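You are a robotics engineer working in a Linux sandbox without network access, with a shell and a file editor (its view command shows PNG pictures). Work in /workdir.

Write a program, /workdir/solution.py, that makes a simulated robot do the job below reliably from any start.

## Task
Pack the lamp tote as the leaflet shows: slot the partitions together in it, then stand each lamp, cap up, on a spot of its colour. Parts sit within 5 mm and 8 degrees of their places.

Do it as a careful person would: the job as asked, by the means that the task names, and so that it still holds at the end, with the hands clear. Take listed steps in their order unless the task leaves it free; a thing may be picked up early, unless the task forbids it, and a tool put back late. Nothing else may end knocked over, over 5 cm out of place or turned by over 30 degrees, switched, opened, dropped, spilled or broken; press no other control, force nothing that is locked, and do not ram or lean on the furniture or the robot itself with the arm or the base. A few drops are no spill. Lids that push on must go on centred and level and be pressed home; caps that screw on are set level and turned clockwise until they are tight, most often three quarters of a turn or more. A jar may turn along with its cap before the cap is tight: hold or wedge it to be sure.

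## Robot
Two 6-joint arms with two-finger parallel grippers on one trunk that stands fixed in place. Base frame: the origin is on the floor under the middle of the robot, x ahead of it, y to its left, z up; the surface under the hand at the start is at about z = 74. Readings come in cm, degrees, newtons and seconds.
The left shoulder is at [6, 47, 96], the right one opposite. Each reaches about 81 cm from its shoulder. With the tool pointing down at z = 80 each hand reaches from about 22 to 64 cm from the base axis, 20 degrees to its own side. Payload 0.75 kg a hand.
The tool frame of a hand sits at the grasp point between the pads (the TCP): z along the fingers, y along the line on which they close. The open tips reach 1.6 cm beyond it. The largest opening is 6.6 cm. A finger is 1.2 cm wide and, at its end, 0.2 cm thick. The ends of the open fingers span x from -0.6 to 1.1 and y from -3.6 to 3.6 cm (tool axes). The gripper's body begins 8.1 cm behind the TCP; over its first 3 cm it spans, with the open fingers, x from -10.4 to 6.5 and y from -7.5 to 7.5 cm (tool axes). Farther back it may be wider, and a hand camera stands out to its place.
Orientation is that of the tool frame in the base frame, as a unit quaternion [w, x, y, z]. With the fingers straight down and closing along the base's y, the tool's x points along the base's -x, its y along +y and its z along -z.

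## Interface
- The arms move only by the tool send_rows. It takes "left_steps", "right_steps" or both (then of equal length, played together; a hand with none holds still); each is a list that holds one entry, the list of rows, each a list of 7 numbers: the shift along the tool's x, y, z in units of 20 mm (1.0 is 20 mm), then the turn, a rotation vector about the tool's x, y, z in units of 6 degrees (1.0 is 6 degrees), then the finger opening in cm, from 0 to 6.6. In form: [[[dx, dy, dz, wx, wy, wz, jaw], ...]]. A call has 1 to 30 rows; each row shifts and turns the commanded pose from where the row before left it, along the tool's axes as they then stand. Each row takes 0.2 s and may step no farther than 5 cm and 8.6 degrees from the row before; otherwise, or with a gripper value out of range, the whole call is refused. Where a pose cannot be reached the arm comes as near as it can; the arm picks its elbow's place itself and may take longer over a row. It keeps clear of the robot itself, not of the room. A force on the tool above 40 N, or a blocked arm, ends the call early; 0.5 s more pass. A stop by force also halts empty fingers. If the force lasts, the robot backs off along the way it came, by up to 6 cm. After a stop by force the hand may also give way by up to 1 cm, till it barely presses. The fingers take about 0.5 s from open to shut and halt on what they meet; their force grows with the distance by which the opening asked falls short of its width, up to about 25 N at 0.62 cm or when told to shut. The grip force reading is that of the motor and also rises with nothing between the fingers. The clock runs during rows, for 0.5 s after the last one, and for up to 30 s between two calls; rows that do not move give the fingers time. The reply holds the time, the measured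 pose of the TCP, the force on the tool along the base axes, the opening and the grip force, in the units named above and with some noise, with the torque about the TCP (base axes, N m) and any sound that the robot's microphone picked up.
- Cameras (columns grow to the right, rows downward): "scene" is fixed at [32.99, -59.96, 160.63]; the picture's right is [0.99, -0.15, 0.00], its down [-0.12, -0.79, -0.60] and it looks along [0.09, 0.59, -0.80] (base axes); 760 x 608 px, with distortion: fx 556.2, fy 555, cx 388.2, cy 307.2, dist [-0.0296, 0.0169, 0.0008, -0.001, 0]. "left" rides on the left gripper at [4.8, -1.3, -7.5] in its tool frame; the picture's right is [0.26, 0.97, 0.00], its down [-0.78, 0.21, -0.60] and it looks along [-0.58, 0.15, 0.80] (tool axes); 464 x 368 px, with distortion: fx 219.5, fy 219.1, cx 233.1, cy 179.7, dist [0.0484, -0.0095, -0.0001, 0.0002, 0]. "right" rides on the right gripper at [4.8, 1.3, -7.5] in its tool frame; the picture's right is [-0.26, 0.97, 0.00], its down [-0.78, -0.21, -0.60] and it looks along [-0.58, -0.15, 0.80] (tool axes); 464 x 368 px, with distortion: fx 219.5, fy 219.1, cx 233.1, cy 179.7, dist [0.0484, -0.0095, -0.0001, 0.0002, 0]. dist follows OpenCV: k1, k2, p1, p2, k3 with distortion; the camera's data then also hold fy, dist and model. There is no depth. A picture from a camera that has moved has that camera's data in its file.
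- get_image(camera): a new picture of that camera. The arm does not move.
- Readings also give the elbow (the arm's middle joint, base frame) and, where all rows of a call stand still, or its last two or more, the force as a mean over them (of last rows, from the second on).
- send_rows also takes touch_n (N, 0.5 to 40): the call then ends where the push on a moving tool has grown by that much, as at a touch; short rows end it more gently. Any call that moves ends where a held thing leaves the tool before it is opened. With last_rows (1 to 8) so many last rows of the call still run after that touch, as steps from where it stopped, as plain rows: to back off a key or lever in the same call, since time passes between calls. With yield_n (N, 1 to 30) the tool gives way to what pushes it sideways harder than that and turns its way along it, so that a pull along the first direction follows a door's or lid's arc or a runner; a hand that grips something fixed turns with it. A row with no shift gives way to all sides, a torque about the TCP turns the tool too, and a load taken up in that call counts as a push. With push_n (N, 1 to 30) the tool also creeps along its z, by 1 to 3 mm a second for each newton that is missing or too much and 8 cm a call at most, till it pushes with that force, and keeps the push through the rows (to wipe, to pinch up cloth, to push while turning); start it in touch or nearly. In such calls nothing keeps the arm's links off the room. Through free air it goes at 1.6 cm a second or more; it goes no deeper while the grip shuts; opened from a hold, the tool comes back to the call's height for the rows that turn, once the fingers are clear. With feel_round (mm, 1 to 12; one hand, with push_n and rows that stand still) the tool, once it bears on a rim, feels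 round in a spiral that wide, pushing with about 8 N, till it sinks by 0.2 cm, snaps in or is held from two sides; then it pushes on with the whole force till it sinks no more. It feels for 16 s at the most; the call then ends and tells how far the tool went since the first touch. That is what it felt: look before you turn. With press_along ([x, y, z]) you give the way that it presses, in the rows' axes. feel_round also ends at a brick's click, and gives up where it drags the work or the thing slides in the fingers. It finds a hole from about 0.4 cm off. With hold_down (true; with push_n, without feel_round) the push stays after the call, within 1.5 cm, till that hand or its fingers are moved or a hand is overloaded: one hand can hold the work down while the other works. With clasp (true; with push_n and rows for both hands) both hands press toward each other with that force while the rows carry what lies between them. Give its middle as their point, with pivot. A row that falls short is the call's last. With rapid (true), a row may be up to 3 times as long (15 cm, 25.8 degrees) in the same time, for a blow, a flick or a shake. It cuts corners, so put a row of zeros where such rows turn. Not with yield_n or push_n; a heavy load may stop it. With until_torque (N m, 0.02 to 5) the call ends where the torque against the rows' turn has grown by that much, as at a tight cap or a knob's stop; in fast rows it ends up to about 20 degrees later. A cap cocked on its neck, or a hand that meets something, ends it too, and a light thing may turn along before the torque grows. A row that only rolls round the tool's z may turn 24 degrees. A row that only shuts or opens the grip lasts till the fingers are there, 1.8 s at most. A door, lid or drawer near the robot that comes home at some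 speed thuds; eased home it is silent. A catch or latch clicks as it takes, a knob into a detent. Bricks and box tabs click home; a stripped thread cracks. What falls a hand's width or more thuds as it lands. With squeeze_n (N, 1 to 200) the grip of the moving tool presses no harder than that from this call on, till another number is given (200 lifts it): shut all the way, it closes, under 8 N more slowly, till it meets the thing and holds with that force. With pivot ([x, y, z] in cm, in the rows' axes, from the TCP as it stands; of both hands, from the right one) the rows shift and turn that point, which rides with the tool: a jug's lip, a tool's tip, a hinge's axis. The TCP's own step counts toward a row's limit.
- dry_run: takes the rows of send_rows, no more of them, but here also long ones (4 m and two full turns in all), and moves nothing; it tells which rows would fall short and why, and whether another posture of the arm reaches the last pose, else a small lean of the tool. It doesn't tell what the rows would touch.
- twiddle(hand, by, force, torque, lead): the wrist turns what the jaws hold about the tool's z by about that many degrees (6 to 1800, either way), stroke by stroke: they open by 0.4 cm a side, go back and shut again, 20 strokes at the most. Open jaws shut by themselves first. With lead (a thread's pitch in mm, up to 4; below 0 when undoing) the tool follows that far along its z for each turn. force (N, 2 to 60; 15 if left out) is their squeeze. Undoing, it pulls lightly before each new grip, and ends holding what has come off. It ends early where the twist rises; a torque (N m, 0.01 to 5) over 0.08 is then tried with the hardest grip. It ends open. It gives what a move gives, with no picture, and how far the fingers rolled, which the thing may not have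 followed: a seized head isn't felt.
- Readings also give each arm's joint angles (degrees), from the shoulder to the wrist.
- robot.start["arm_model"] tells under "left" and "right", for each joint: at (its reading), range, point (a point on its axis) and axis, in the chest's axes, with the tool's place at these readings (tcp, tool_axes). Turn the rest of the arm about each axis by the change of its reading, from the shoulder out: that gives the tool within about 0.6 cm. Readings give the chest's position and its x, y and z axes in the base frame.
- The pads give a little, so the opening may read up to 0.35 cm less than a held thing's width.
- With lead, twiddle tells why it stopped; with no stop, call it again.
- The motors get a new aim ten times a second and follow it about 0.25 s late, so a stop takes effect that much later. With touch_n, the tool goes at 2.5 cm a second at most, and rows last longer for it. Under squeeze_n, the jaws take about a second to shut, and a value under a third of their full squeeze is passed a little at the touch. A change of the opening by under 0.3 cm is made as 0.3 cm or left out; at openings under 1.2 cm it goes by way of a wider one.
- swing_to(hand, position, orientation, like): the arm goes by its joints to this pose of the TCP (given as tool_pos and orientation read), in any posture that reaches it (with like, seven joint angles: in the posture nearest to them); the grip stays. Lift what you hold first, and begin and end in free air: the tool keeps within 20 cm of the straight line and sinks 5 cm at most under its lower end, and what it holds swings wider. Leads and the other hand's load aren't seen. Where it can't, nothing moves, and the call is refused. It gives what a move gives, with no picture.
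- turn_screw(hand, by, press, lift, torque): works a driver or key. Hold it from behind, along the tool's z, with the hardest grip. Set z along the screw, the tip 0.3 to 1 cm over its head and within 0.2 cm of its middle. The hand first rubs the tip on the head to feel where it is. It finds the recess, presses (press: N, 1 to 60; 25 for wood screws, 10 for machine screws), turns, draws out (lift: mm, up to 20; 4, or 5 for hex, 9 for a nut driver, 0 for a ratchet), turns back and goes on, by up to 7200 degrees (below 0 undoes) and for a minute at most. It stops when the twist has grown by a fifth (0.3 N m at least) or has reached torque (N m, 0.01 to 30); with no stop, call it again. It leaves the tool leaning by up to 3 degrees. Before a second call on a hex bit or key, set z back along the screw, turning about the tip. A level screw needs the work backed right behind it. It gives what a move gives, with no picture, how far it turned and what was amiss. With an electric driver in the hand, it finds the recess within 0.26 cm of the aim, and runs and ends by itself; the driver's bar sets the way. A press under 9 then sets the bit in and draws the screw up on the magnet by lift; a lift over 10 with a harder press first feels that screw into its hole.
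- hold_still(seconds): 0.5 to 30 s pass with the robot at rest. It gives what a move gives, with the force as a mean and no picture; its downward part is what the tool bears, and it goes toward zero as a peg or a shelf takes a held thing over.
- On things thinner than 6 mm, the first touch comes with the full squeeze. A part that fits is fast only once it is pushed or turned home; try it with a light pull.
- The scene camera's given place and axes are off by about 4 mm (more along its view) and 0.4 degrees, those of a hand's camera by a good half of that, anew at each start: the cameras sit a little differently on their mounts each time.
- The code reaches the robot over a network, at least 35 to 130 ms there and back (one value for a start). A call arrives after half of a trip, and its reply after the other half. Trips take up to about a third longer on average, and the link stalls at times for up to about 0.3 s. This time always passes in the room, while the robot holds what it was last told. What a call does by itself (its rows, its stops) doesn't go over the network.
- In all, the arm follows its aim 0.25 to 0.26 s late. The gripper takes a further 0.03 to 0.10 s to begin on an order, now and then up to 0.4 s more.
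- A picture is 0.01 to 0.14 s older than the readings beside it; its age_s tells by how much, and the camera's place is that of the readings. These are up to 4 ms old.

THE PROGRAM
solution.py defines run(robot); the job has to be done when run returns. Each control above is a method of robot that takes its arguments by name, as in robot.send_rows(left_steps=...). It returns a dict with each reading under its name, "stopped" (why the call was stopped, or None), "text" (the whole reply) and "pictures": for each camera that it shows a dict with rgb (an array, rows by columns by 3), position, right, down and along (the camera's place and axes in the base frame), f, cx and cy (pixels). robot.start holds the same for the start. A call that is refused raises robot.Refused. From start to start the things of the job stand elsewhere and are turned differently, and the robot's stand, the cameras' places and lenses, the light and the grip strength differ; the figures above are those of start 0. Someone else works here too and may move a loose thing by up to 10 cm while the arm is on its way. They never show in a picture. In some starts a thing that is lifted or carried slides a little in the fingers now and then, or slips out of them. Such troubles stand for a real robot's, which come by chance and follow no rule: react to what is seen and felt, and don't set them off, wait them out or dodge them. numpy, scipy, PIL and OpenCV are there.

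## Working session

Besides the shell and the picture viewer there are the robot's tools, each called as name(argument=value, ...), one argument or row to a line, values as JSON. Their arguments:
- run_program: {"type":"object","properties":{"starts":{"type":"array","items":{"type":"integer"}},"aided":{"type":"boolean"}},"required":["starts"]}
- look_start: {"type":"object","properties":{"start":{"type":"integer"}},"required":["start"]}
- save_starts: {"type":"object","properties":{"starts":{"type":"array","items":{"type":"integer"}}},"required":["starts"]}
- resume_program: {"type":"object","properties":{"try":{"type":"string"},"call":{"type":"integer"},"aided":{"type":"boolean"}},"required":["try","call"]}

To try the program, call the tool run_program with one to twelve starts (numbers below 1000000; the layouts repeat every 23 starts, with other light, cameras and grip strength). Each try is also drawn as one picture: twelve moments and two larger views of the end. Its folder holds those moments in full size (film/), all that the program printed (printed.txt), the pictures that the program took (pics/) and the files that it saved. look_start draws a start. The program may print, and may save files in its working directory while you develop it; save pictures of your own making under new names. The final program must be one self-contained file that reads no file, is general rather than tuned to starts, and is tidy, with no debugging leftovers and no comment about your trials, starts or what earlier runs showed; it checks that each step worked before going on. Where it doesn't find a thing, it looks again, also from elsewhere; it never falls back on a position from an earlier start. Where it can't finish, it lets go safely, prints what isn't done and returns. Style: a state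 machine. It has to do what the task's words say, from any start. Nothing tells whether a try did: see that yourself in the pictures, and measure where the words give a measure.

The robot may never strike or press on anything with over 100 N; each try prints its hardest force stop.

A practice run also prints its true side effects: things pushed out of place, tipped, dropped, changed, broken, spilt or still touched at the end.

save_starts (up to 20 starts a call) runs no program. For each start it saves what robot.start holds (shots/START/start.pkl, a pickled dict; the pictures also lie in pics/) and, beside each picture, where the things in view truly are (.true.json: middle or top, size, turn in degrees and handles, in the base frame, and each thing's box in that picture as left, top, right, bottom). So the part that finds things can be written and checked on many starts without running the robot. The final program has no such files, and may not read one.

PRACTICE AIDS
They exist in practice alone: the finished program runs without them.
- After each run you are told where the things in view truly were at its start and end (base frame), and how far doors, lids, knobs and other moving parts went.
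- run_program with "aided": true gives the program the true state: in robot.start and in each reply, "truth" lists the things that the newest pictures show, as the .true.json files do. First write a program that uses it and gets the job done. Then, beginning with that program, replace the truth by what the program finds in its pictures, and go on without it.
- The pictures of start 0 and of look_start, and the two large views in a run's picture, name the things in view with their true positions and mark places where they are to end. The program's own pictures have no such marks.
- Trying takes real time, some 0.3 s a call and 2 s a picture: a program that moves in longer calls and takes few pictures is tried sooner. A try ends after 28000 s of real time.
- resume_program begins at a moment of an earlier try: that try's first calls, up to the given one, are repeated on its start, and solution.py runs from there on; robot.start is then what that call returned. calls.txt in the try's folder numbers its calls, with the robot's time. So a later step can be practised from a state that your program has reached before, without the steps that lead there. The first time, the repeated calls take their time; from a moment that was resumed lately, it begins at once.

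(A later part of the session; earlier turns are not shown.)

```bash
cd /workdir; cat src/j_plan.py
```

```text
# ---------------------------------------------------------------- choosing grips

# A load enters the tote plumb from this far above its place; elsewhere less will do.
TOTE_DEPTH, TABLE_DEPTH = 5.7, 3.0
DETOUR_COST = 3.0


class Access:
    """How an arm gets at a thing in some place: its tool goes to place @ turn @ grip."""

    def __init__(self, arm, turn, grip, depth, cost):
        self.arm, self.turn, self.grip, self.depth, self.cost = arm, turn, grip, depth, cost


class Site:
    """A place of a thing as one arm sees it; works out and remembers the access for each grip.

    slack (0 to 1) sets the margins: wide in a plan, narrower as it is carried out.
    """

    def __init__(self, planner, arm, thing, place, base, slack, turns=None):
        self.planner, self.arm, self.shape, self.place, self.slack = planner, arm, thing.shape, place, slack
        self.depth = TOTE_DEPTH if base is planner.tote else TABLE_DEPTH
        self.turns = turns or thing.shape.TURNS
        self.space = planner.space(without=[thing])
        self.known = {}

    def access(self, grip):
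        key = grip.tobytes()
            self.known[key] = self.work_out(grip)

    def options(self):
        """The cost and the access of each grip that the arm has on the thing here, cheapest first."""
        return sorted(((cost + access.cost, access) for grip, cost in self.shape.grips
                       for access in [self.access(grip)] if access), key=first)

    def work_out(self, grip):
        options, best = [], None
        for turn in self.turns:
            T = self.place @ turn @ grip
            q = self.planner.solve(self.arm, T, self.slack)
            if q is not None:
                options.append((self.planner.strain(self.arm, T, q) + (T[2, 1] / 0.13) ** 2, turn))
        for strain, turn in sorted(options, key=first):
            if best is not None and strain >= best.cost:
                break
            cost = strain + self.crowding(self.place @ turn @ grip, grip)
            if cost < (np.inf if best is None else best.cost):
                best = Access(self.arm, turn, grip, self.depth, cost)
        return best

    def crowding(self, T, grip):
        """What the lack of room on the way down to the tool pose T costs; infinite without any."""
        hand, load = hand_balls(self.shape.JAW), moved_balls(inv(grip), self.shape.balls())
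        least = 0.25 * self.slack
        if self.space.gaps(moved_balls(T, hand)).min() < least:
            return np.inf
        path = self.planner.column(self.arm, T, np.vstack([hand, load]), self.depth, self.slack)
        if path is None:
            return np.inf
        balls = np.array([self.planner.balls(self.arm, q, hand) for q in path])
        gaps = self.space.gaps(balls.reshape(-1, 4)).reshape(len(path), -1).min(0)
        fingers, rest = gaps[:FINGER_BALLS].min(), gaps[FINGER_BALLS:].min()
        for q in path:
            above = self.planner.rig.tool(self.arm.side, q)
            if np.linalg.norm(above[:2, 3] - T[:2, 3]) > 0.1 and self.space.gaps(moved_balls(above, load)).min() < 0:
                return np.inf
        if fingers < least or rest < 0.2 + 2 * least:
            return np.inf
        return 1.5 * ramp(fingers, 0.7, 0.2) + 3 * ramp(fingers, 0.4, 0.1) + 1.5 * ramp(rest, 2.0, 0.6)


class Planner(Looker):
    """Chooses who takes a thing how, so that it can be put in its place."""

    BACK_OFF = pose(None, -5.0 * UP)

    def __init__(self, robot):
        super().__init__(robot)
        self.clearings = []

    def strain(self, arm, T, q):
        return (0.6 * ramp(self.stretch(arm, T), 55, 60) ** 2 + 0.3 * (q[3] / (90 * DEG)) ** 2
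                + 0.3 * (q[5] / (120 * DEG)) ** 2 + ramp(q[4], 35 * DEG, 14 * DEG) + 0.4 * ramp(q[1], 63 * DEG, 69 * DEG))

    def sites(self, thing, place, base, slack):
        return {arm: Site(self, arm, thing, place, base, slack) for arm in self.arms}

    def direct(self, sources, targets):
        """The cost and the access of the best grip with which one arm can both take and put."""
        best = np.inf, None
        for arm in self.arms:
            for grip, cost in sources[arm].shape.grips:
                if cost >= best[0]:
                    break
                put = targets[arm].access(grip)
                take = put and sources[arm].access(grip)
                if take and cost + take.cost + put.cost < best[0]:
                    best = cost + take.cost + put.cost, take
        return best

    def indirect(self, thing, sources, targets):
        """The like for a grip after which the thing is set down or changes hands on its way."""
        if thing.shape.round:
            for cost, take in sorted((option for arm in self.arms for option in sources[arm].options()), key=first):
                onward = self.relay(take.arm, thing, take.grip, targets)
                if onward:
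                    return DETOUR_COST + cost + onward[0], take
            return np.inf, None
        plans = []
        for arm in self.arms:
            holds = [(cost, take.grip) for cost, take in sources[arm].options()]
            found = holds and self.meeting(arm, thing, holds, self.puts(targets[self.other(arm)]), 1.3)
            if found:
                plans.append((DETOUR_COST + found[0], sources[arm].access(found[1])))
        return min(plans, key=first, default=(np.inf, None))

    def towing(self, thing):
        """Access to a partition that is too far off to be lifted, and the twist that draws its holder nearer."""
        holder, options = thing.base, []
        home, inside = holder.T, self.contents(holder)
        room = self.space(0, without=[holder] + inside)
        body = np.vstack([holder.shape.balls()] + [moved_balls(t.T, t.shape.balls()) for t in inside])
        for arm in self.arms:
            site = Site(self, arm, thing, self.where(thing), holder, 0.5, thing.shape.LEANS)
            takes = site.options()[:12]
            for far, turn in itertools.product((2, 3, 4), (0, -8, 8, -16, 16)) if takes else []:
                way = np.r_[turn * DEG * UP, far * unit((arm.chain.shoulder - home[:3, 3]) * [1, 1, 0])]
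                if min(room.gaps(moved_balls(twisted(home, way * t), body)).min() for t in (0.5, 1)) > 0.7:
                    holder.T = twisted(home, way)
                    after = Site(self, arm, thing, self.where(thing), holder, 1.0)
                    holder.T = home
                    options += [(cost + end.cost + 0.1 * far + 0.02 * abs(turn), take, way)
                                for cost, take in takes for end in [after.access(take.grip)] if end]
        return min(options, key=first, default=(0, None, None))[1:]

    def find_clearings(self):
        """List places on the bare mat, each with the room around it, those that suit both arms first."""
        known = self.mat & (self.space(0).gaps(np.c_[TABLE, np.tile([TABLE_Z + 1, 0], (len(TABLE), 1))]) > 0.5)
        shape = len(np.unique(TABLE[:, 0])), -1
        room = 0.8 * cv2.distanceTransform(np.pad(known.reshape(shape), 1).astype(np.uint8), cv2.DIST_L2, 5)[1:-1, 1:-1]
        room = room.ravel()
        far = np.max([np.linalg.norm(TABLE - arm.chain.shoulder[:2], axis=1) for arm in self.arms], axis=0)
        cost = np.where(room > 3.6, ramp(far, 54, 80) * 3 + 1.5 * ramp(room, 6.5, 3.6), np.inf)
        self.clearings = []
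        while np.isfinite(cost.min()) and len(self.clearings) < 40:
            k = cost.argmin()
            self.clearings.append((TABLE[k], room[k]))
            cost[np.linalg.norm(TABLE - TABLE[k], axis=1) < 3] = np.inf

    def relay(self, arm, thing, grip, targets):
        """Cost, place and access for setting a lamp down where an arm can take it on to its spot."""
        for xy, _ in self.clearings:
            sites = self.sites(thing, flat_pose(*xy, 0), None, 1.0)
            put = sites[arm].access(grip)
            cost = self.direct(sites, targets)[0] if put else np.inf
            if np.isfinite(cost):
                return cost + put.cost, sites[arm].place, put
        return None

    def hands_apart(self, shape, one, other):
        """The least gap between two hands that come to these grips of a thing, or leave them."""
        hand = hand_balls(shape.JAW)
        a, b = (np.vstack([moved_balls(grip @ pose(None, -back * UP), hand) for back in (0, 2.5)])
                for grip in (one, other))
        return (cdist(a[:, :3], b[:, :3]) - a[:, 3:] - b[:, 3]).min()

    def puts(self, target):
        """Costs and grips with which a partition can be put in a site, whichever way round."""
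        return [(cost, turn @ put.grip) for cost, put in target.options() for turn in target.shape.TURNS]

    def meeting(self, giver, thing, holds, others, apart):
        """The best way to hand a partition over, given each hand's choice of (cost, grip).

        Returns the cost, the two grips and the pose in the air, or None.
        """
        if not others:
            return None
        costs, bodies = zip(*[(np.array([cost for cost, _ in grips]), [apply(grip, -12 * UP) for _, grip in grips])
                              for grips in (holds, others)])
        pairs = np.argwhere(cdist(*bodies) > 14.5)
        pairs = pairs[np.argsort(costs[0][pairs[:, 0]] + costs[1][pairs[:, 1]])]
        roomy = ((i, j) for i, j in pairs if self.hands_apart(thing.shape, holds[i][1], others[j][1]) > apart)
        for i, j in itertools.islice(roomy, 60):
            found = self.air_pose(thing, {giver: holds[i][1], self.other(giver): others[j][1]})
            if found:
                return costs[0][i] + costs[1][j] + found[0], holds[i][1], others[j][1], found[1]
        return None

    def pass_on(self, giver, thing, targets):
        """The meeting that takes a held partition on: to the hand that puts it in, or there and back for a new grip."""
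        taker, hold = self.other(giver), [(0, inv(giver.hold))]
        found = self.meeting(giver, thing, hold, self.puts(targets[taker]), 0.9)
        if found:
            return found
        free = [(cost, turn @ grip) for grip, cost in thing.shape.grips for turn in thing.shape.TURNS
                if self.hands_apart(thing.shape, hold[0][1], turn @ grip) > 1.3]
        back = free and self.meeting(taker, thing, free, self.puts(targets[giver]), 1.3)
        return self.meeting(giver, thing, hold, [(0, back[1])], 0.9) if back else None

    def air_pose(self, thing, grips):
        """Cost and pose of a thing that both arms hold with ease, if possible over bare mat."""
        places = [(xy, ramp(room, 8, 3.6)) for xy, room in self.clearings[:5]] + [((34, 0), 2.0)]
        options = []
        for (xy, risk), yaw, pitch in itertools.product(places, (60, 90, 120, 240, 270, 300), (-30, -15, 0, 15, 30)):
            T = pose(turn_z(yaw * DEG) @ turn_y(pitch * DEG), [*xy, 0])
            parts = np.vstack([thing.shape.balls()] + [moved_balls(grip, hand_balls(thing.shape.JAW))
                                                       for grip in grips.values()])
            T[2, 3] = TRAVEL_Z + 1.6 - (apply(T, parts[:, :3])[:, 2] - parts[:, 3]).min()
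            q = {arm: self.solve(arm, T @ grip) for arm, grip in grips.items()}
            if all(q[arm] is not None and self.solve(arm, T @ grips[arm] @ self.BACK_OFF) is not None for arm in q):
                options.append((risk + sum(self.strain(arm, T @ grips[arm], q[arm]) for arm in q), T, q))
        space = self.space(TRAVEL_Z)
        for cost, T, q in sorted(options, key=first):
            a, b = (self.balls(arm, q[arm], hand_balls(thing.shape.JAW)) for arm in q)
            if space.gaps(np.vstack([a, b])).min() > 1.5 and Space(0, balls=a).gaps(b).min() > 0.8:
                return cost, T
        return None
```

```bash
cd /workdir; cat src/k_job.py
```

```text
# ---------------------------------------------------------------- the job

class Goal:
    """A place in the tote and the kind of thing that belongs there."""

    def __init__(self, shape, x, y=0.0, yaw=0.0):
        self.shape, self.T = shape, flat_pose(x, y, yaw, TOTE.FLOOR)

    def error(self, T):
        """How far off a pose in the tote's frame is, in cm and in degrees."""
        off = inv(self.T) @ T
        middle = self.shape.HEIGHT / 2 * UP
        if self.shape.round:
            turn = np.arccos(np.clip(off[2, 2], -1, 1))
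        else:
            turn = min(np.linalg.norm(rotvec((off @ turn)[:3, :3])) for turn in self.shape.TURNS)
        return np.linalg.norm(apply(off, middle) - middle), turn / DEG

    def met_by(self, T, shift=0.5, turn=8.0):
        return bool((np.array(self.error(T)) < (shift, turn)).all())


STEPS = [[Goal(LONG, 0)]]
STEPS += [[Goal(SHORT, PITCH * x, yaw=np.pi / 2) for x in pair] for pair in ((-1.5, -0.5), (0.5, 1.5))]
STEPS += [[Goal(lamp, *TOTE.spot(lamp.colour, row)[:2]) for row in (-1, 1)] for lamp in LAMPS]
SWEEP = [(36, 34), (36, -34), (60, -34), (60, 34), (30, 8), (30, -10), (62, 0), (44, 50), (44, -52),
         (26, 48), (26, -48), (70, -48), (70, 46)]


class Job(Planner):
    """The state machine.  Each state is a method that returns the next state."""

    MAX_TROUBLES = 6

    def __init__(self, robot):
        super().__init__(robot)
        self.thing = self.goal = self.take = self.put = self.onward = self.tow_by = None
        self.hint = np.array([42.0, 0.0])
        self.troubles = 0

    def execute(self):
        state = self.calibrate
        while state is not None:
            try:
                state = state()
            except (Trouble, self.robot.Refused) as trouble:
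                print('Trouble in %s: %s' % (state.__name__, trouble))
                self.troubles += 1
                state = None if state == self.finish else self.recover if self.troubles < self.MAX_TROUBLES else self.finish

    # What is where

    @property
    def carrier(self):
        return next((arm for arm in self.arms if arm.load is not None), None)

    def occupant(self, goal):
        return next((t for t in self.contents(self.tote) if t.shape is goal.shape and goal.met_by(t.T)), None)

    def open_goals(self):
        """The places still to be filled in the first step that is not done."""
        steps = ([goal for goal in step if self.occupant(goal) is None] for step in STEPS)
        return next((goals for goals in steps if goals), [])

    def unpacked(self, shape):
        packed = [self.occupant(goal) for step in STEPS for goal in step]
        return [thing for thing in self.resting() if thing.shape is shape and thing not in packed]

    def missing(self):
        """The kinds of which fewer are known than the job needs."""
        needed = [TOTE, LEAFLET] + [goal.shape for step in STEPS for goal in step]
        known = [thing.shape for thing in self.things if not thing.doubted and not (thing.base and thing.base.doubted)]
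        return {shape for shape in needed if known.count(shape) < needed.count(shape)}

    def doubt(self, thing):
        """Give up on where a thing was thought to be, and note where to start looking for it."""
        self.hint = self.where(thing)[:2, 3]
        if thing.shape in LAMPS:
            self.things = [t for t in self.things if t is not thing]
        else:
            (thing.base or thing).doubted = True
        raise Trouble('the %s is not seen in its place' % thing.shape.name)

    # Ways of looking

    def go_and_see(self, arm, target, distances, cost, keep_out=()):
        """Take the arm to the best vantage that it can get to; tell whether there was one."""
        arm.jaw = OPEN
        for q in itertools.islice(self.vantages(arm, target, distances, cost, keep_out), 4):
            corners = self.route(arm, q)
            if corners is not None:
                self.run(arm, corners)
                return True
        return False

    def look_down_on(self, xy, distances=(28, 34, 40)):
        """Look at a place on the table with the nearer free arm; return the view, if any."""
        target = np.r_[xy, TABLE_Z + 2]
        for arm in sorted(self.arms, key=lambda arm: np.linalg.norm(arm.chain.shoulder - target)):
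            for _ in range(2 if arm.load is None else 0):
                if self.go_and_see(arm, target, distances, lambda sight, far: 3 * sight[2] + 0.05 * far):
                    return self.look(arm)
                self.park(self.other(arm))
        return None

    def telling_vantages(self, arm):
        """Vantages of the tote, those that would teach the calibration most first."""
        def gain(q):
            eye = self.rig.camera(arm.side, q)
            return -np.linalg.slogdet(self.rig.doubt(lambda: eye @ inv(self.rig.camera(arm.side, q)) @ self.rig.tote))[1]

        options = self.vantages(arm, self.rig.tote[:3, 3] + 2 * UP, (19, 25),
                                lambda sight, _: 3 * self.rng.random() + 5 * (sight[2] > -0.6))
        return sorted(itertools.islice(options, 25), key=gain)

    def calibrate_arm(self, arm):
        """Show the tote to the arm's camera from several postures; tell whether all views agreed."""
        self.park(self.other(arm))
        jumps, views = self.tote_jumps, 0
        for offset in ((0, 0), (0, 12), (0, -12), (10, 0), (-8, 0)):
            self.go_and_see(arm, self.rig.tote[:3, 3] + [*offset, 2], (28, 32), lambda sight, _: 3 * sight[2])
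            if self.track_tote(self.snap(arm)):
                break
        for _ in range(10):
            corners = next(filter(None, (self.route(arm, q) for q in self.telling_vantages(arm))), None)
            if corners is not None:
                self.run(arm, corners)
                views += bool(self.track_tote(self.snap(arm)))
            if views == 6:
                break
        return views == 6 and jumps == self.tote_jumps

    def watch(self, arm, helper=None):
        """Look at the tote and the load, also with the helper's camera; return the views."""
        views = [self.snap(eye) for eye in (helper, arm) if eye is not None]
        found = [self.track_tote(view) for view in views]
        if False in found and True not in found:
            self.doubt(self.tote)
        for view in views:
            view.T = self.rig.camera(view.side, view.q)
        if arm.load is not None:
            self.fit_load(arm, views)
        return views

    def post_helper(self, arm, place, column):
        """Bring the other camera to face a load that goes to this place; return its arm, if it got there."""
        helper, hand = self.other(arm), self.hand(arm)
        target, across = apply(place, [0, 0, 5.5]), (place @ inv(arm.hold))[:3, 1]
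        if arm.load.shape is LONG:
            target += 6 * place[:3, 0] * np.sign((helper.chain.shoulder - target) @ place[:3, 0])
        keep_out = np.vstack([self.balls(arm, q, hand) for q in column[::3]]) + [0, 0, 0, 1.0]

        def cost(sight, far):
            return -4 * abs(sight @ across) + 4 * abs(sight[2] + 0.65) + 0.08 * far

        return helper if self.go_and_see(helper, target, (18, 23, 29), cost, keep_out) else None

    # Ways of moving

    def pass_through(self, arm, poses, learn=True):
        path = [self.rig.motors(arm.side, T) for T in poses]
        if any(q is None for q in path):
            raise Trouble('the place is beyond the %s arm' % arm.side)
        if not arm.follow(path, learn):
            raise Trouble('the %s arm was stopped: %s' % (arm.side, arm.stopped))

    def glide(self, arm, T, step=0.8, learn=True):
        """Take the tool straight to the pose T."""
        start = arm.T
        way = twist_between(start, T)
        n = max(1, int(np.ceil(arm.miss(T) / step)))
        self.pass_through(arm, [twisted(start, way * (k + 1) / n) for k in range(n)], learn)

    def column_at(self, arm, T, depth):
        column = self.column(arm, T, self.hand(arm), depth)
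        if column is None:
            raise Trouble('the place is beyond the %s arm' % arm.side)
        return column

    def rise(self, arm, depth):
        """Go up to the travel level, plumb for as much of this depth as the arm can."""
        start, hand = arm.T, self.hand(arm)
        depth = min(depth, self.ascent(arm, start, hand, 0.3)[-1][2, 3] - start[2, 3])
        depth = next((d for d in (depth, depth / 2) if self.column(arm, start, hand, d, -0.3)), 0.3)
        self.pass_through(arm, [shifted(start, 0.3 * UP)] + self.ascent(arm, start, hand, depth)[1:])

    def let_go(self, arm, base, depth):
        thing = arm.load
        T = self.where(thing)
        arm.grip(thing.shape.JAW - 0.4)
        arm.load = None
        thing.base, thing.cov = base, on_table(1, 0.2)
        thing.T = flat_pose(*flat_of(T)) if base is None else inv(self.where(base)) @ T
        self.rise(arm, depth)

    def lower(self, arm, place):
        """Lower the load to a pose; tell whether it got there."""
        T = place @ inv(arm.hold)
        self.glide(arm, T, 0.6, False)
        if arm.T[2, 3] - T[2, 3] > 0.3:
            self.glide(arm, shifted(T, -0.4 * UP), 0.6, False)
        return arm.T[2, 3] - T[2, 3] < 0.35

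    # The states

    def calibrate(self):
        self.rig.put_tote(flat_pose(42, -4, 0))
        self.seek_leaflet(self.overview())
        for _ in range(3):
            if all(self.calibrate_arm(arm) for arm in self.arms[::-1]):
                return self.survey
            self.rig.forget()
            self.things = [thing for thing in self.things if thing is not self.tote]
        raise Trouble('the arms could not be calibrated on the tote')

    def survey(self):
        for k, xy in enumerate(SWEEP):
            if k >= 5 and not self.missing():
                break
            self.look_down_on(xy)
        return self.search if self.missing() else self.choose

    def choose(self):
        goals = self.open_goals()
        if not goals:
            return self.finish
        things, self.tow_by = self.unpacked(goals[0].shape), None
        if not things:
            raise Trouble('no %s is known' % goals[0].shape.name)
        for slack in (1.0, 0.3):
            targets = {goal: self.sites(things[0], self.rig.tote @ goal.T, self.tote, slack) for goal in goals}
            sources = {thing: self.sites(thing, self.where(thing), thing.base, slack) for thing in things}
            plans = {(thing, goal): self.direct(sources[thing], targets[goal]) for thing in things for goal in goals}
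            if min(cost for cost, _ in plans.values()) > DETOUR_COST + 2:
                self.find_clearings()
                for thing, goal in plans:
                    detour = self.indirect(thing, sources[thing], targets[goal])
                    plans[thing, goal] = min(plans[thing, goal], detour, key=first)
                    if detour[0] < DETOUR_COST + 5:
                        break

            def total(pair):
                rest = [min(cost, 8) for (thing, goal), (cost, _) in plans.items() if thing is not pair[0] and goal is not pair[1]]
                return plans[pair][0] + 1.05 * min(rest, default=0)

            self.thing, self.goal = min(plans, key=total)
            self.take = plans[self.thing, self.goal][1]
            if self.take is not None:
                return self.fetch
        for self.thing in things:
            if self.thing.base is not None and self.thing.base.shape in HOLDERS:
                self.take, self.tow_by = self.towing(self.thing)
                if self.take is not None:
                    return self.fetch
        raise Trouble('no grip is found for the %s' % goals[0].shape.name)

    def sight(self, arm, thing, take):
        """Look at a thing that is about to be taken; the tool's pose for it, or None if the plan no longer fits."""
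        before = self.where(thing)
        view = self.look(arm)
        if thing.base is not self.tote and (thing.base or thing) not in view.confirms:
            self.doubt(thing)
        site = Site(self, arm, thing, self.where(thing), thing.base, 0)
        T = site.place @ take.turn @ take.grip
        return T if distance(before, site.place) < 1.0 and np.isfinite(site.crowding(T, take.grip)) else None

    def fetch(self):
        thing, take, arm = self.thing, self.take, self.take.arm
        arm.jaw = thing.shape.JAW
        self.travel(arm, self.column_at(arm, self.where(thing) @ take.turn @ take.grip, take.depth))
        T = self.sight(arm, thing, take)
        if T is not None:
            self.pass_through(arm, self.ascent(arm, T, self.hand(arm), take.depth)[:3:-1] + [shifted(T, 3 * UP)])
            T = self.sight(arm, thing, take)
        if T is None:
            self.rise(arm, 0.3)
            return self.choose
        arm.settle(shifted(T, 3 * UP), 0.2)
        self.glide(arm, T)
        arm.settle(T, 0.3, 4)
        if arm.miss(T) > 0.5:
            raise Trouble('the fingers did not get round the %s' % thing.shape.name)
        arm.take(thing, T, take.grip)
        if self.tow_by is not None:
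            return self.tow
        self.rise(arm, take.depth)
        self.fit_load(arm, [self.snap(arm)])
        return self.carry

    def tow(self):
        arm, thing, holder = self.carrier, self.thing, self.thing.base
        holder.T, holder.cov = twisted(holder.T, self.tow_by), on_table(2, 0.5)
        upright = pose(turn_z(flat_of(self.take.turn)[2]))
        arm.load = None
        self.glide(arm, holder.T @ thing.T @ upright @ self.take.grip, 0.4, False)
        arm.grip(thing.shape.JAW + 0.6)
        self.rise(arm, TABLE_DEPTH)
        self.look(arm)
        return self.choose

    def carry(self):
        arm = self.carrier
        targets = self.sites(self.thing, self.rig.tote @ self.goal.T, self.tote, 0.15)
        self.put = targets[arm].access(inv(arm.hold))
        if self.put is not None:
            return self.insert
        self.find_clearings()
        for slack in (1.0, 0.3):
            targets = self.sites(self.thing, self.rig.tote @ self.goal.T, self.tote, slack)
            if self.thing.shape.round:
                self.onward = self.relay(arm, self.thing, inv(arm.hold), targets)
            else:
                self.onward = self.pass_on(arm, self.thing, targets)
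            if self.onward is not None:
                return self.set_down if self.thing.shape.round else self.hand_over
        raise Trouble('no way on is found for the %s' % self.thing.shape.name)

    def set_down(self):
        arm = self.carrier
        _, place, put = self.onward
        place = place @ put.turn
        self.travel(arm, self.column_at(arm, place @ inv(arm.hold), put.depth))
        view = self.look(arm)
        self.fit_load(arm, [view])
        if self.space(0).gaps(moved_balls(place, self.thing.shape.balls())).min() < 0.5:
            return self.carry
        column = self.column_at(arm, place @ inv(arm.hold), put.depth)
        self.pass_through(arm, [self.rig.tool(arm.side, q) for q in column[:0:-1]])
        if not self.lower(arm, shifted(place, -0.05 * UP)):
            raise Trouble('the %s does not come down on the table' % self.thing.shape.name)
        self.let_go(arm, None, put.depth)
        self.look(arm)
        return self.choose

    def hand_over(self):
        giver, thing = self.carrier, self.thing
        taker = self.other(giver)
        grip, place = self.onward[2:]
        self.travel(giver, [self.solve(giver, place @ inv(giver.hold))])
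        taker.jaw = thing.shape.JAW
        self.run(taker, self.route(taker, self.solve(taker, place @ grip @ self.BACK_OFF)))
        self.fit_load(giver, [self.snap(giver), self.snap(taker)])
        if self.hands_apart(thing.shape, inv(giver.hold), grip) < 0.5:
            return self.carry
        T = self.where(thing) @ grip
        taker.settle(T @ self.BACK_OFF, 0.2)
        self.glide(taker, T)
        taker.settle(T, 0.12, 4)
        if taker.miss(T) > 0.5:
            raise Trouble('the other hand did not get round the %s' % thing.shape.name)
        taker.take(thing, T, grip)
        giver.grip(thing.shape.JAW)
        giver.load = None
        self.glide(giver, giver.T @ self.BACK_OFF)
        self.fit_load(taker, [self.snap(giver), self.snap(taker)])
        self.park(giver)
        return self.carry

    def insert(self):
        arm, thing, local = self.carrier, self.thing, self.goal.T @ self.put.turn
        planned = self.rig.tote @ local
        column = self.column_at(arm, planned @ inv(arm.hold), TOTE_DEPTH)
        self.travel(arm, column)
        helper = self.post_helper(arm, planned, column)
        self.watch(arm, helper)
        place = self.rig.tote @ local
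        site = Site(self, arm, thing, place, self.tote, 0)
        if distance(planned, place) > 1.0 or not np.isfinite(site.crowding(place @ inv(arm.hold), inv(arm.hold))):
            return self.carry
        stages = thing.shape.entry(inv(arm.hold))
        self.glide(arm, place @ stages[0][0] @ inv(arm.hold))
        arm.settle(place @ stages[0][0] @ inv(arm.hold))
        for stage, check in stages[1:]:
            through = self.lower(arm, self.rig.tote @ local @ stage)
            if through and check:
                self.rig.loosen_tote(0.1, 0.4)
                self.watch(arm, helper)
                P = thing.shape.balls()[:, :3]
                off = (apply(inv(self.rig.tote @ local @ stage) @ self.where(thing), P) - P)[P[:, 2] < 5]
                through = max(abs(off[:, :2]).max(), off[:, 2].max()) < 0.55
            if not through:
                self.rig.loosen_tote(0.2, 1.0)
                raise Trouble('the %s does not go in' % thing.shape.name)
        self.let_go(arm, self.tote, TOTE_DEPTH)
        self.rig.loosen_tote(0.1, 0.4)
        self.recheck(self.watch(arm, helper))
        self.troubles *= self.occupant(self.goal) is None
        return self.choose

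    def recheck(self, views):
        """Measure anew how the things in the tote stand."""
        for thing in self.contents(self.tote):
            fit = Fit(views, thing.shape, self.where(thing), spread(1.5, 0.15), self.screens([thing]))
            if fit.good(0.6, 25):
                thing.T = inv(self.rig.tote) @ fit.T

    def recover(self):
        for arm in self.arms:
            arm.sync()
            if arm.load is not None and not arm.holds():
                self.hint = self.where(arm.load)[:2, 3]
                self.things.remove(arm.load)
                arm.load = None
            if arm.load is None and arm.width < SHORT.JAW - 0.5:
                arm.grip(SHORT.JAW)
            self.rise(arm, TOTE_DEPTH)
        return self.search if self.missing() else self.carry if self.carrier else self.choose

    def search(self):
        around = [self.hint + 11 * heading(a)[:2] for a in np.arange(4) * np.pi / 2]
        for xy in [self.hint, None] + around + SWEEP:
            if xy is None:
                self.review(self.overview())
            else:
                self.look_down_on(xy)
            if not self.missing():
                return self.carry if self.carrier else self.choose
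        return self.finish

    def finish(self):
        for arm in self.arms:
            self.rise(arm, 1.0)
        for arm in self.arms:
            self.park(arm)
        self.go_and_see(self.arms[0], self.rig.tote[:3, 3], (36, 42), lambda sight, far: 3 * sight[2])
        left = [goal.shape.name for step in STEPS for goal in step if self.occupant(goal) is None]
        print('Not done: ' + ', '.join(left) if left else 'The tote is packed.')


def run(robot):
    Job(robot).execute()
```

```bash
cd /workdir; cat src/f_space.py src/g_arm.py src/h_cell.py
```

```text
# ---------------------------------------------------------------- room to move

FINGER_BALLS = 28


@functools.lru_cache(64)
def hand_balls(jaw):
    """Balls (x, y, z, radius) that cover the gripper, fingers first, in the tool's frame."""
    balls = []
    for z in (1.3, 0.7, 0.0, -0.9, -2.0, -3.3, -4.8):
        r = max(0.25, 0.1 + 0.15 * (1.6 - z))
        for x, side in itertools.product((0.55 + 0.17 * (1.6 - z) - r / 2, -0.55 - 0.33 * (1.6 - z) + r / 2), (-1, 1)):
            balls.append([x, side * (jaw / 2 + r - 0.04 * (1.6 - z) * (z > 0)), z, r])
    balls += [[x, side * (jaw / 2 + 1.1), -6.4, 1.7] for x in (-1.5, 1.5) for side in (-1, 1)]
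    balls += [[x, y, -9.6, 2.0] for x in (-1.1, 1.1) for y in (-6.2, -3.1, 0, 3.1, 6.2)]
    balls += [[5.0, y, -8.6, 1.4] for y in (-1.3, 1.3)]
    balls += [[-9.2, y, -12.4, 3.1] for y in (-1, 1)]
    balls += [[-5.0, 0, -13, 2.5], [0, 0, -13.5, 4.4], [0, 0, -17, 4.4], [0, 0, -21, 4.4]]
    return np.array(balls)


def moved_balls(T, balls):
    return np.c_[apply(T, balls[:, :3]), balls[:, 3]]


def arm_balls(chain, T, q, hand):
    """The hand's balls at the tool pose T, followed by those of the two long links."""
    _, elbow, wrist, _ = chain.frames(q)
    t = np.linspace(0, 1, 7)[:-1, None]
    links = np.vstack([elbow + (wrist - elbow) * t, chain.shoulder + (elbow - chain.shoulder) * t])
    return np.vstack([moved_balls(T, hand), np.c_[links, np.full(len(links), 5.0)]])


class Space:
    """Obstacles: the table up to a level, boxes, upright-in-their-frame posts, and balls."""

    def __init__(self, level, boxes=(), posts=(), balls=()):
        solids = list(boxes) + list(posts)
        self.level, self.balls = level, np.reshape(balls, (-1, 4))
        self.round = np.arange(len(solids)) >= len(boxes)
        self.axes = np.reshape([T[:3, :3] for T, _, _ in solids], (-1, 3, 3))
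        self.middle = np.reshape([apply(T, (low + high) / 2) for T, low, high in solids], (-1, 3))
        self.half = np.reshape([(high - low) / 2 for _, low, high in solids], (-1, 3))

    def gaps(self, balls, limit=5.0):
        """Each ball's distance from the nearest obstacle, up to the limit."""
        P, r = balls[:, :3], balls[:, 3]
        gap = np.minimum(P[:, 2] - self.level - r, limit)
        extent = np.einsum('mij,mj->mi', abs(self.axes), self.half) + limit
        close = (abs(P[:, None] - self.middle) < extent + r[:, None, None]).all(-1)
        i, m = np.nonzero(close)
        local = abs(np.einsum('nj,njk->nk', P[i] - self.middle[m], self.axes[m]))
        post = self.round[m]
        local[post, 0], local[post, 1] = np.hypot(local[post, 0], local[post, 1]), 0
        beyond = local - self.half[m]
        distance = np.linalg.norm(np.maximum(beyond, 0), axis=1) + np.minimum(beyond.max(1), 0)
        np.minimum.at(gap, i, distance - r[i])
        if len(self.balls):
            gap = np.minimum(gap, (cdist(P, self.balls[:, :3]) - self.balls[:, 3]).min(1) - r)
        return gap


# ---------------------------------------------------------------- arms

OPEN = 6.6


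class Trouble(Exception):
    """A step did not work out as planned."""


class Arm:
    """One arm, steered in joint space.

    Each joint trails its command by its load and by a friction that changes sides with the
    direction of travel.  Both are added to the commands, and what is left is learned from the
    readings.
    """

    ROW_SHIFT, ROW_TURN = 4.6, 8.0 * DEG
    # A move ends in a slight rolling to and fro (degrees), which brings the joints closer to their aims.
    SHIVER = (0.4, -0.8, 0.8, -0.8, 0.4, 0)

    def __init__(self, robot, rig, side):
        self.robot, self.rig, self.side, self.chain = robot, rig, side, rig.chains[side]
        self.take_readings(robot.start)
        self.order = None
        self.lean = np.zeros(6)
        self.trim = np.zeros((2, 6))
        self.jaw = OPEN
        self.load = self.hold = None

    def take_readings(self, reply):
        self.q = self.chain.read(reply, self.side)
        self.width = reply[self.side + '_gripper_width']
        self.stopped = reply.get('stopped') or ('out of reach' if 'out of reach' in reply['text'] else None)

    @property
    def T(self):
        return self.rig.tool(self.side, self.q)

    def trail(self, q, lean):
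        """How far the commands must lie from q, with each joint last moved toward lean (-1 to 1)."""
        T, elbow, wrist, axes = self.chain.frames(q)
        hand = wrist + 10 * T[:3, 2] - T[:3, 0]
        level = np.cross(axes, UP)
        upper = (0.8 * elbow + 0.8 * wrist + hand - 2.6 * self.chain.shoulder) @ level[1] / 100
        fore = (0.8 * wrist + hand - 1.8 * elbow) @ level[2] / 50
        roll, pitch = level[3:5] @ (hand - wrist) / 10
        sag = np.array([0, -1.4 * upper, -0.35 * fore, -0.4 * roll, -0.33 * pitch, 0])
        friction = np.array([0.1, 0.36 + 0.78 * abs(upper), 0.42, 0.08, 0.2, 0.12])
        trim = (self.trim[0] * (1 - lean) + self.trim[1] * (1 + lean)) / 2
        return (sag + friction * lean) * DEG + trim

    def sync(self):
        """Give an outright command, so that later rows count from a known pose."""
        order = self.q + self.trail(self.q, np.zeros(6))
        T = self.chain.fk(order)
        x, y, z, w = Rotation.from_matrix(T[:3, :3]).as_quat().tolist()
        self.take_readings(self.robot.swing_to(hand=self.side, position=T[:3, 3].tolist(),
                                               orientation=[w, x, y, z]))
        self.order, self.lean = order, np.zeros(6)

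    def rows(self, a, b):
        """Rows that take the command from the joint angles a to b."""
        A, B = self.chain.fk(a), self.chain.fk(b)
        step = inv(A) @ B
        turn = rotvec(step[:3, :3])
        if np.linalg.norm(step[:3, 3]) > self.ROW_SHIFT or np.linalg.norm(turn) > self.ROW_TURN:
            return self.rows(a, (a + b) / 2) + self.rows((a + b) / 2, b)
        return [np.r_[step[:3, 3] / 2, turn / (6 * DEG), self.jaw].tolist()]

    def send(self, rows, **options):
        for k in range(0, len(rows), 30):
            self.take_readings(self.robot.send_rows(**{self.side + '_steps': [rows[k:k + 30]]}, **options))
            if self.stopped:
                self.order = None
                return False
        return True

    def follow(self, path, learn=True):
        """Pass through these motor angles, one row each; tell whether nothing stopped the arm."""
        if self.order is None:
            self.sync()
        rows, last, start = [], self.q, self.q
        for q in path:
            lean = np.clip(self.lean + (q - last) / (0.02 * DEG), -1, 1)
            order = q + self.trail(q, lean)
            rows += self.rows(self.order, order)
            self.order, self.lean, last = order, lean, q
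        if not self.send(rows + [[0, 0, 0, 0, 0, roll / 6, self.jaw] for roll in self.SHIVER]):
            return False
        if learn and abs(last - self.q).max() < 2 * DEG:
            miss, moved = np.clip(last - self.q, -0.8 * DEG, 0.8 * DEG), abs(self.q - start) > 0.02 * DEG
            for j in np.flatnonzero((abs(self.lean) == 1) & (moved | (miss * self.lean > 0))):
                self.trim[:, j] += 0.4 * miss[j]
                self.trim[int(self.lean[j] > 0), j] += 0.15 * miss[j]
        return True

    def miss(self, T):
        """How far the fingers, or any part of the load, lie from where the tool pose T has them."""
        P = grid((-2, 2), (-2, 2), [PAD]) if self.load is None else apply(self.hold, self.load.shape.balls()[:, :3])
        return np.linalg.norm(apply(T, P) - apply(self.T, P), axis=1).max()

    def settle(self, T, within=0.12, tries=6):
        """Close in on the tool pose T in free air; joints that are near enough are left alone."""
        q = self.rig.motors(self.side, T)
        for _ in range(tries):
            if self.miss(T) < within:
                break
            off = np.array([self.miss(self.rig.tool(self.side, self.q + step)) for step in np.diag(q - self.q)])
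            if not self.follow([np.where(off > min(within / 2.5, off.max() / 2), q, self.q)]):
                break

    def holds(self):
        return self.load is not None and self.load.shape.HELD[0] < self.width < self.load.shape.HELD[1]

    def check_load(self):
        if not self.holds():
            raise Trouble('the %s is not in the fingers' % self.load.shape.name)

    def take(self, thing, T, grip):
        """Close on a thing on which the tool pose T has this grip; the pads draw it into their plane."""
        self.grip(0, thing.shape.SQUEEZE)
        if not thing.shape.HELD[0] < self.width < thing.shape.HELD[1]:
            raise Trouble('the fingers missed the %s' % thing.shape.name)
        pads = pose(None, PAD * UP)
        off = twist_between(pads, inv(self.T) @ T @ pads) * [0, 1, 0, 1, 0, 1]
        self.load, self.hold = thing, twisted(pads, off) @ inv(grip @ pads)

    def grip(self, jaw, squeeze=200):
        if self.order is None:
            self.sync()
        self.jaw = jaw
        self.send([[0, 0, 0, 0, 0, 0, jaw]] * 2, squeeze_n=squeeze)


# ---------------------------------------------------------------- moving about

# How far from the shoulder the wrist is sent by choice, and at need.
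REACH, FULL_REACH = 59.6, 60.35
# Hands and loads travel above this level, over the caps of all lamps wherever they may stand.
TRAVEL_Z = TABLE_Z + 9.0
STAND = box(np.eye(4), (-40, -62, 0), (18.8, 62, 83.4))
# The far side of the table is kept out of until the leaflet, the one tall thing, has been found.
UNSEEN = box(np.eye(4), (60, -60, 0), (110, 60, 102))


class Thing:
    """A body with its pose T: in the room, or in the frame of the base that it stands in."""

    def __init__(self, shape, T, base=None, cov=None):
        self.shape, self.T, self.base, self.cov = shape, T, base, cov
        self.doubted = False


class Mover:
    """Plans and makes the arms' moves among the things that are known."""

    def __init__(self, robot):
        self.robot = robot
        self.rig = Rig(robot.start)
        self.arms = [Arm(robot, self.rig, side) for side in SIDES]
        self.tote = Thing(TOTE, None)
        self.things = []
        self.rng = np.random.default_rng(1)

    def other(self, arm):
        return self.arms[arm is self.arms[0]]

    def where(self, thing):
        for arm in self.arms:
            if arm.load is thing:
                return arm.T @ arm.hold
        if thing is self.tote:
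            return self.rig.tote
        return thing.T if thing.base is None else self.where(thing.base) @ thing.T

    def resting(self):
        return [thing for thing in self.things if all(thing is not arm.load for arm in self.arms)]

    def hand(self, arm):
        """The balls of the gripper and of its load, in the tool's frame."""
        balls = hand_balls(max(arm.width, arm.jaw))
        return balls if arm.load is None else np.vstack([balls, moved_balls(arm.hold, arm.load.shape.balls())])

    def balls(self, arm, q, hand):
        return arm_balls(arm.chain, self.rig.tool(arm.side, q), q, hand)

    def space(self, level=TABLE_Z, without=(), arm=None):
        """The room with the things at rest and, where given, an arm as it stands."""
        boxes, posts = [STAND], []
        if not any(thing.shape is LEAFLET for thing in self.things):
            boxes.append(UNSEEN)
        for thing in self.resting():
            if thing not in without:
                (posts if thing.shape.round else boxes).extend(thing.shape.boxes(self.where(thing)))
        balls = () if arm is None else self.balls(arm, arm.q, self.hand(arm)) + [0, 0, 0, 1.0]
        return Space(level, boxes, posts, balls)

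    def gap(self, arm, space, path, hand):
        return min(space.gaps(np.vstack([self.balls(arm, q, hand) for q in path[k:k + 8]])).min()
                   for k in range(0, len(path), 8))

    def solve(self, arm, T, slack=1.0):
        """Motor angles for the tool pose, or None near a limit of the arm; slack (0 to 1) says how near."""
        q, margin = self.rig.motors(arm.side, T), (1 + 3 * slack) * DEG
        if q is None or q[4] < 10 * DEG + margin or self.stretch(arm, T) > FULL_REACH + slack * (REACH - FULL_REACH):
            return None
        return q if ((q > arm.chain.low + margin) & (q < arm.chain.high - margin)).all() else None

    def wrist(self, arm, T):
        """The way from the shoulder to the wrist."""
        return T[:3, 3] - arm.chain.hand * T[:3, 2] - arm.chain.shoulder - self.rig.errors(arm.side)[2, 3:]

    def stretch(self, arm, T):
        return np.linalg.norm(self.wrist(arm, T))

    def drawn_in(self, arm, T, reach):
        """T, shifted level toward the shoulder as far as it takes to be in reach."""
        w = self.wrist(arm, T)
        far = np.hypot(w[0], w[1]) - np.sqrt(max(reach ** 2 - w[2] ** 2, 1.0))
        return shifted(T, -max(far, 0) * unit(w * [1, 1, 0]))

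    def ascent(self, arm, T, hand, straight):
        """Tool poses from T up to the travel level: plumb at first, then leaning in where the arm runs out."""
        rise = max(TRAVEL_Z + 0.6 - (apply(T, hand[:, :3])[:, 2] - hand[:, 3]).min(), straight)
        reach = max(REACH - 0.05, self.stretch(arm, shifted(T, straight * UP)))
        return [shifted(T, h * UP) if h <= straight else self.drawn_in(arm, shifted(T, h * UP), reach)
                for h in np.linspace(0, rise, int(np.ceil(rise)) + 1)]

    def column(self, arm, T, hand, straight, slack=0.0):
        """The motor angles of such an ascent, or None if it is beyond the arm."""
        path = [self.solve(arm, above, slack) for above in self.ascent(arm, T, hand, straight)]
        if any(q is None for q in path) or abs(np.diff(path, axis=0)).max(initial=0) > 10 * DEG:
            return None
        return path

    def line(self, arm, a, b, step):
        """Motor angles from a (left out) to b, so close that no part of the hand steps farther."""
        A, B = arm.chain.fk(a), arm.chain.fk(b)
        span = max(np.linalg.norm(B[:3, 3] - A[:3, 3]), abs(b - a) @ [30, 25, 20, 10, 12, 12])
        n = max(1, int(np.ceil(span / step)))
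        return [a + (b - a) * (k + 1) / n for k in range(n)]

    def detours(self, arm, q):
        """Postures above q, and nearer to the shoulder, that a route may pass through."""
        T, out = self.rig.tool(arm.side, q), [q]
        for rise, reach in ((2.5, 59), (7, 56), (12, 48), (14, 38)):
            via = self.solve(arm, self.drawn_in(arm, shifted(T, rise * UP), reach))
            if via is not None and abs(via - q).max() < 100 * DEG:
                out.append(via)
        return out

    def route(self, arm, goal, start=None):
        """Corners of a free way to the motor angles goal above the travel level, or None."""
        start = arm.q if start is None else start
        hand, space = self.hand(arm), self.space(TRAVEL_Z, arm=self.other(arm))
        need = [min(1.5, self.gap(arm, space, [q], hand) - 0.15) for q in (start, goal)]
        if need[1] < -0.6:
            return None

        def free(a, b):
            path = self.line(arm, a, b, 2.5)
            least = min(need[0] if a is start else 1.5, need[1] if b is goal else 1.5)
            return self.gap(arm, space, path, hand) >= least

        ups = [a for a in self.detours(arm, start) if a is start or free(start, a)]
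        downs = [b for b in self.detours(arm, goal) if b is goal or free(b, goal)]
        pairs = sorted(itertools.product(range(len(ups)), range(len(downs))), key=sum)
        for i, j in pairs:
            if free(ups[i], downs[j]):
                return [ups[i]] * (i > 0) + [downs[j]] * (j > 0) + [goal]
        for _ in range(60):
            a, b = ups[self.rng.integers(len(ups))], downs[self.rng.integers(len(downs))]
            via = (a + b) / 2 + self.rng.normal(size=6) * [20, 15, 15, 15, 15, 30] * DEG - [0, 0.3, 0, 0, 0, 0]
            if self.solve(arm, self.rig.tool(arm.side, via)) is not None and via[4] > 14 * DEG \
                    and free(a, via) and free(via, b):
                return [a] * (a is not start) + [via] + [b] * (b is not goal) + [goal]
        return None

    def travel(self, arm, column):
        """Go to the last of these motor angles, with the other arm out of the way of all of them."""
        other = self.other(arm)
        crowded = self.gap(arm, Space(0, balls=self.balls(other, other.q, self.hand(other))), column, self.hand(arm)) < 2.5
        corners = None if crowded else self.route(arm, column[-1])
        if corners is None:
            self.park(other)
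        self.run(arm, corners or self.route(arm, column[-1]))

    def run(self, arm, corners):
        if corners is None:
            raise Trouble('there is no free way for the %s arm' % arm.side)
        path, last = [], arm.q
        for q in corners:
            path += self.line(arm, last, q, 4.0 if arm.load is None else 3.0)
            last = q
        ease = [(arm.q * 2 + path[0]) / 3] + path[:-1]
        if not arm.follow(ease + [(ease[-1] + path[-1] * 2) / 3, path[-1]]):
            raise Trouble('the %s arm was stopped: %s' % (arm.side, arm.stopped))

    def park(self, arm):
        side = np.sign(arm.chain.shoulder[1])
        goal = self.solve(arm, pose(tool_axes(0, 0), [34, 50 * side, 102]))
        corners = self.route(arm, goal)
        if corners is not None and abs(goal - arm.q).max() > 3 * DEG:
            self.run(arm, corners)

    def vantages(self, arm, target, distances, cost, keep_out=(), aim=13 * DEG):
        """Free postures with the target in clear sight, cheapest first.

        cost rates the direction of sight and the distance; keep_out lists further balls to avoid.
        """
        seat = self.rig.seat(arm.side)
        ray = seat[:3, :3] @ [0, -np.sin(aim), np.cos(aim)]
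        away = target - arm.chain.shoulder
        options = []
        for turn, tilt, roll, distance in itertools.product(
                (-50, -25, 0, 25, 50), (-20, 0, 20, 40, 55), (-90, -45, 0, 45, 90), distances):
            R = tool_axes(np.arctan2(away[1], away[0]) + turn * DEG, tilt * DEG) @ turn_z(roll * DEG)
            sight = R @ ray
            T = pose(R, target - distance * sight - R @ seat[:3, 3])
            q = self.solve(arm, T) if T[2, 3] > TRAVEL_Z + 2 else None
            if q is not None:
                options.append((cost(sight, distance) + 0.15 * np.linalg.norm(q - arm.q), q))
        hand, space = self.hand(arm), self.space(TRAVEL_Z - 1.0, arm=self.other(arm))
        space.balls = np.vstack([space.balls, np.reshape(keep_out, (-1, 4))])
        for _, q in sorted(options, key=first):
            eye = self.rig.camera(arm.side, q)[:3, 3]
            beam = np.c_[eye + (target - eye) * np.linspace(0, 0.7, 10)[:, None], np.linspace(0, 1.5, 10)]
            if self.gap(arm, space, [q], hand) > 1.5 and Space(0, balls=space.balls).gaps(beam).min() > 0:
                yield q
```

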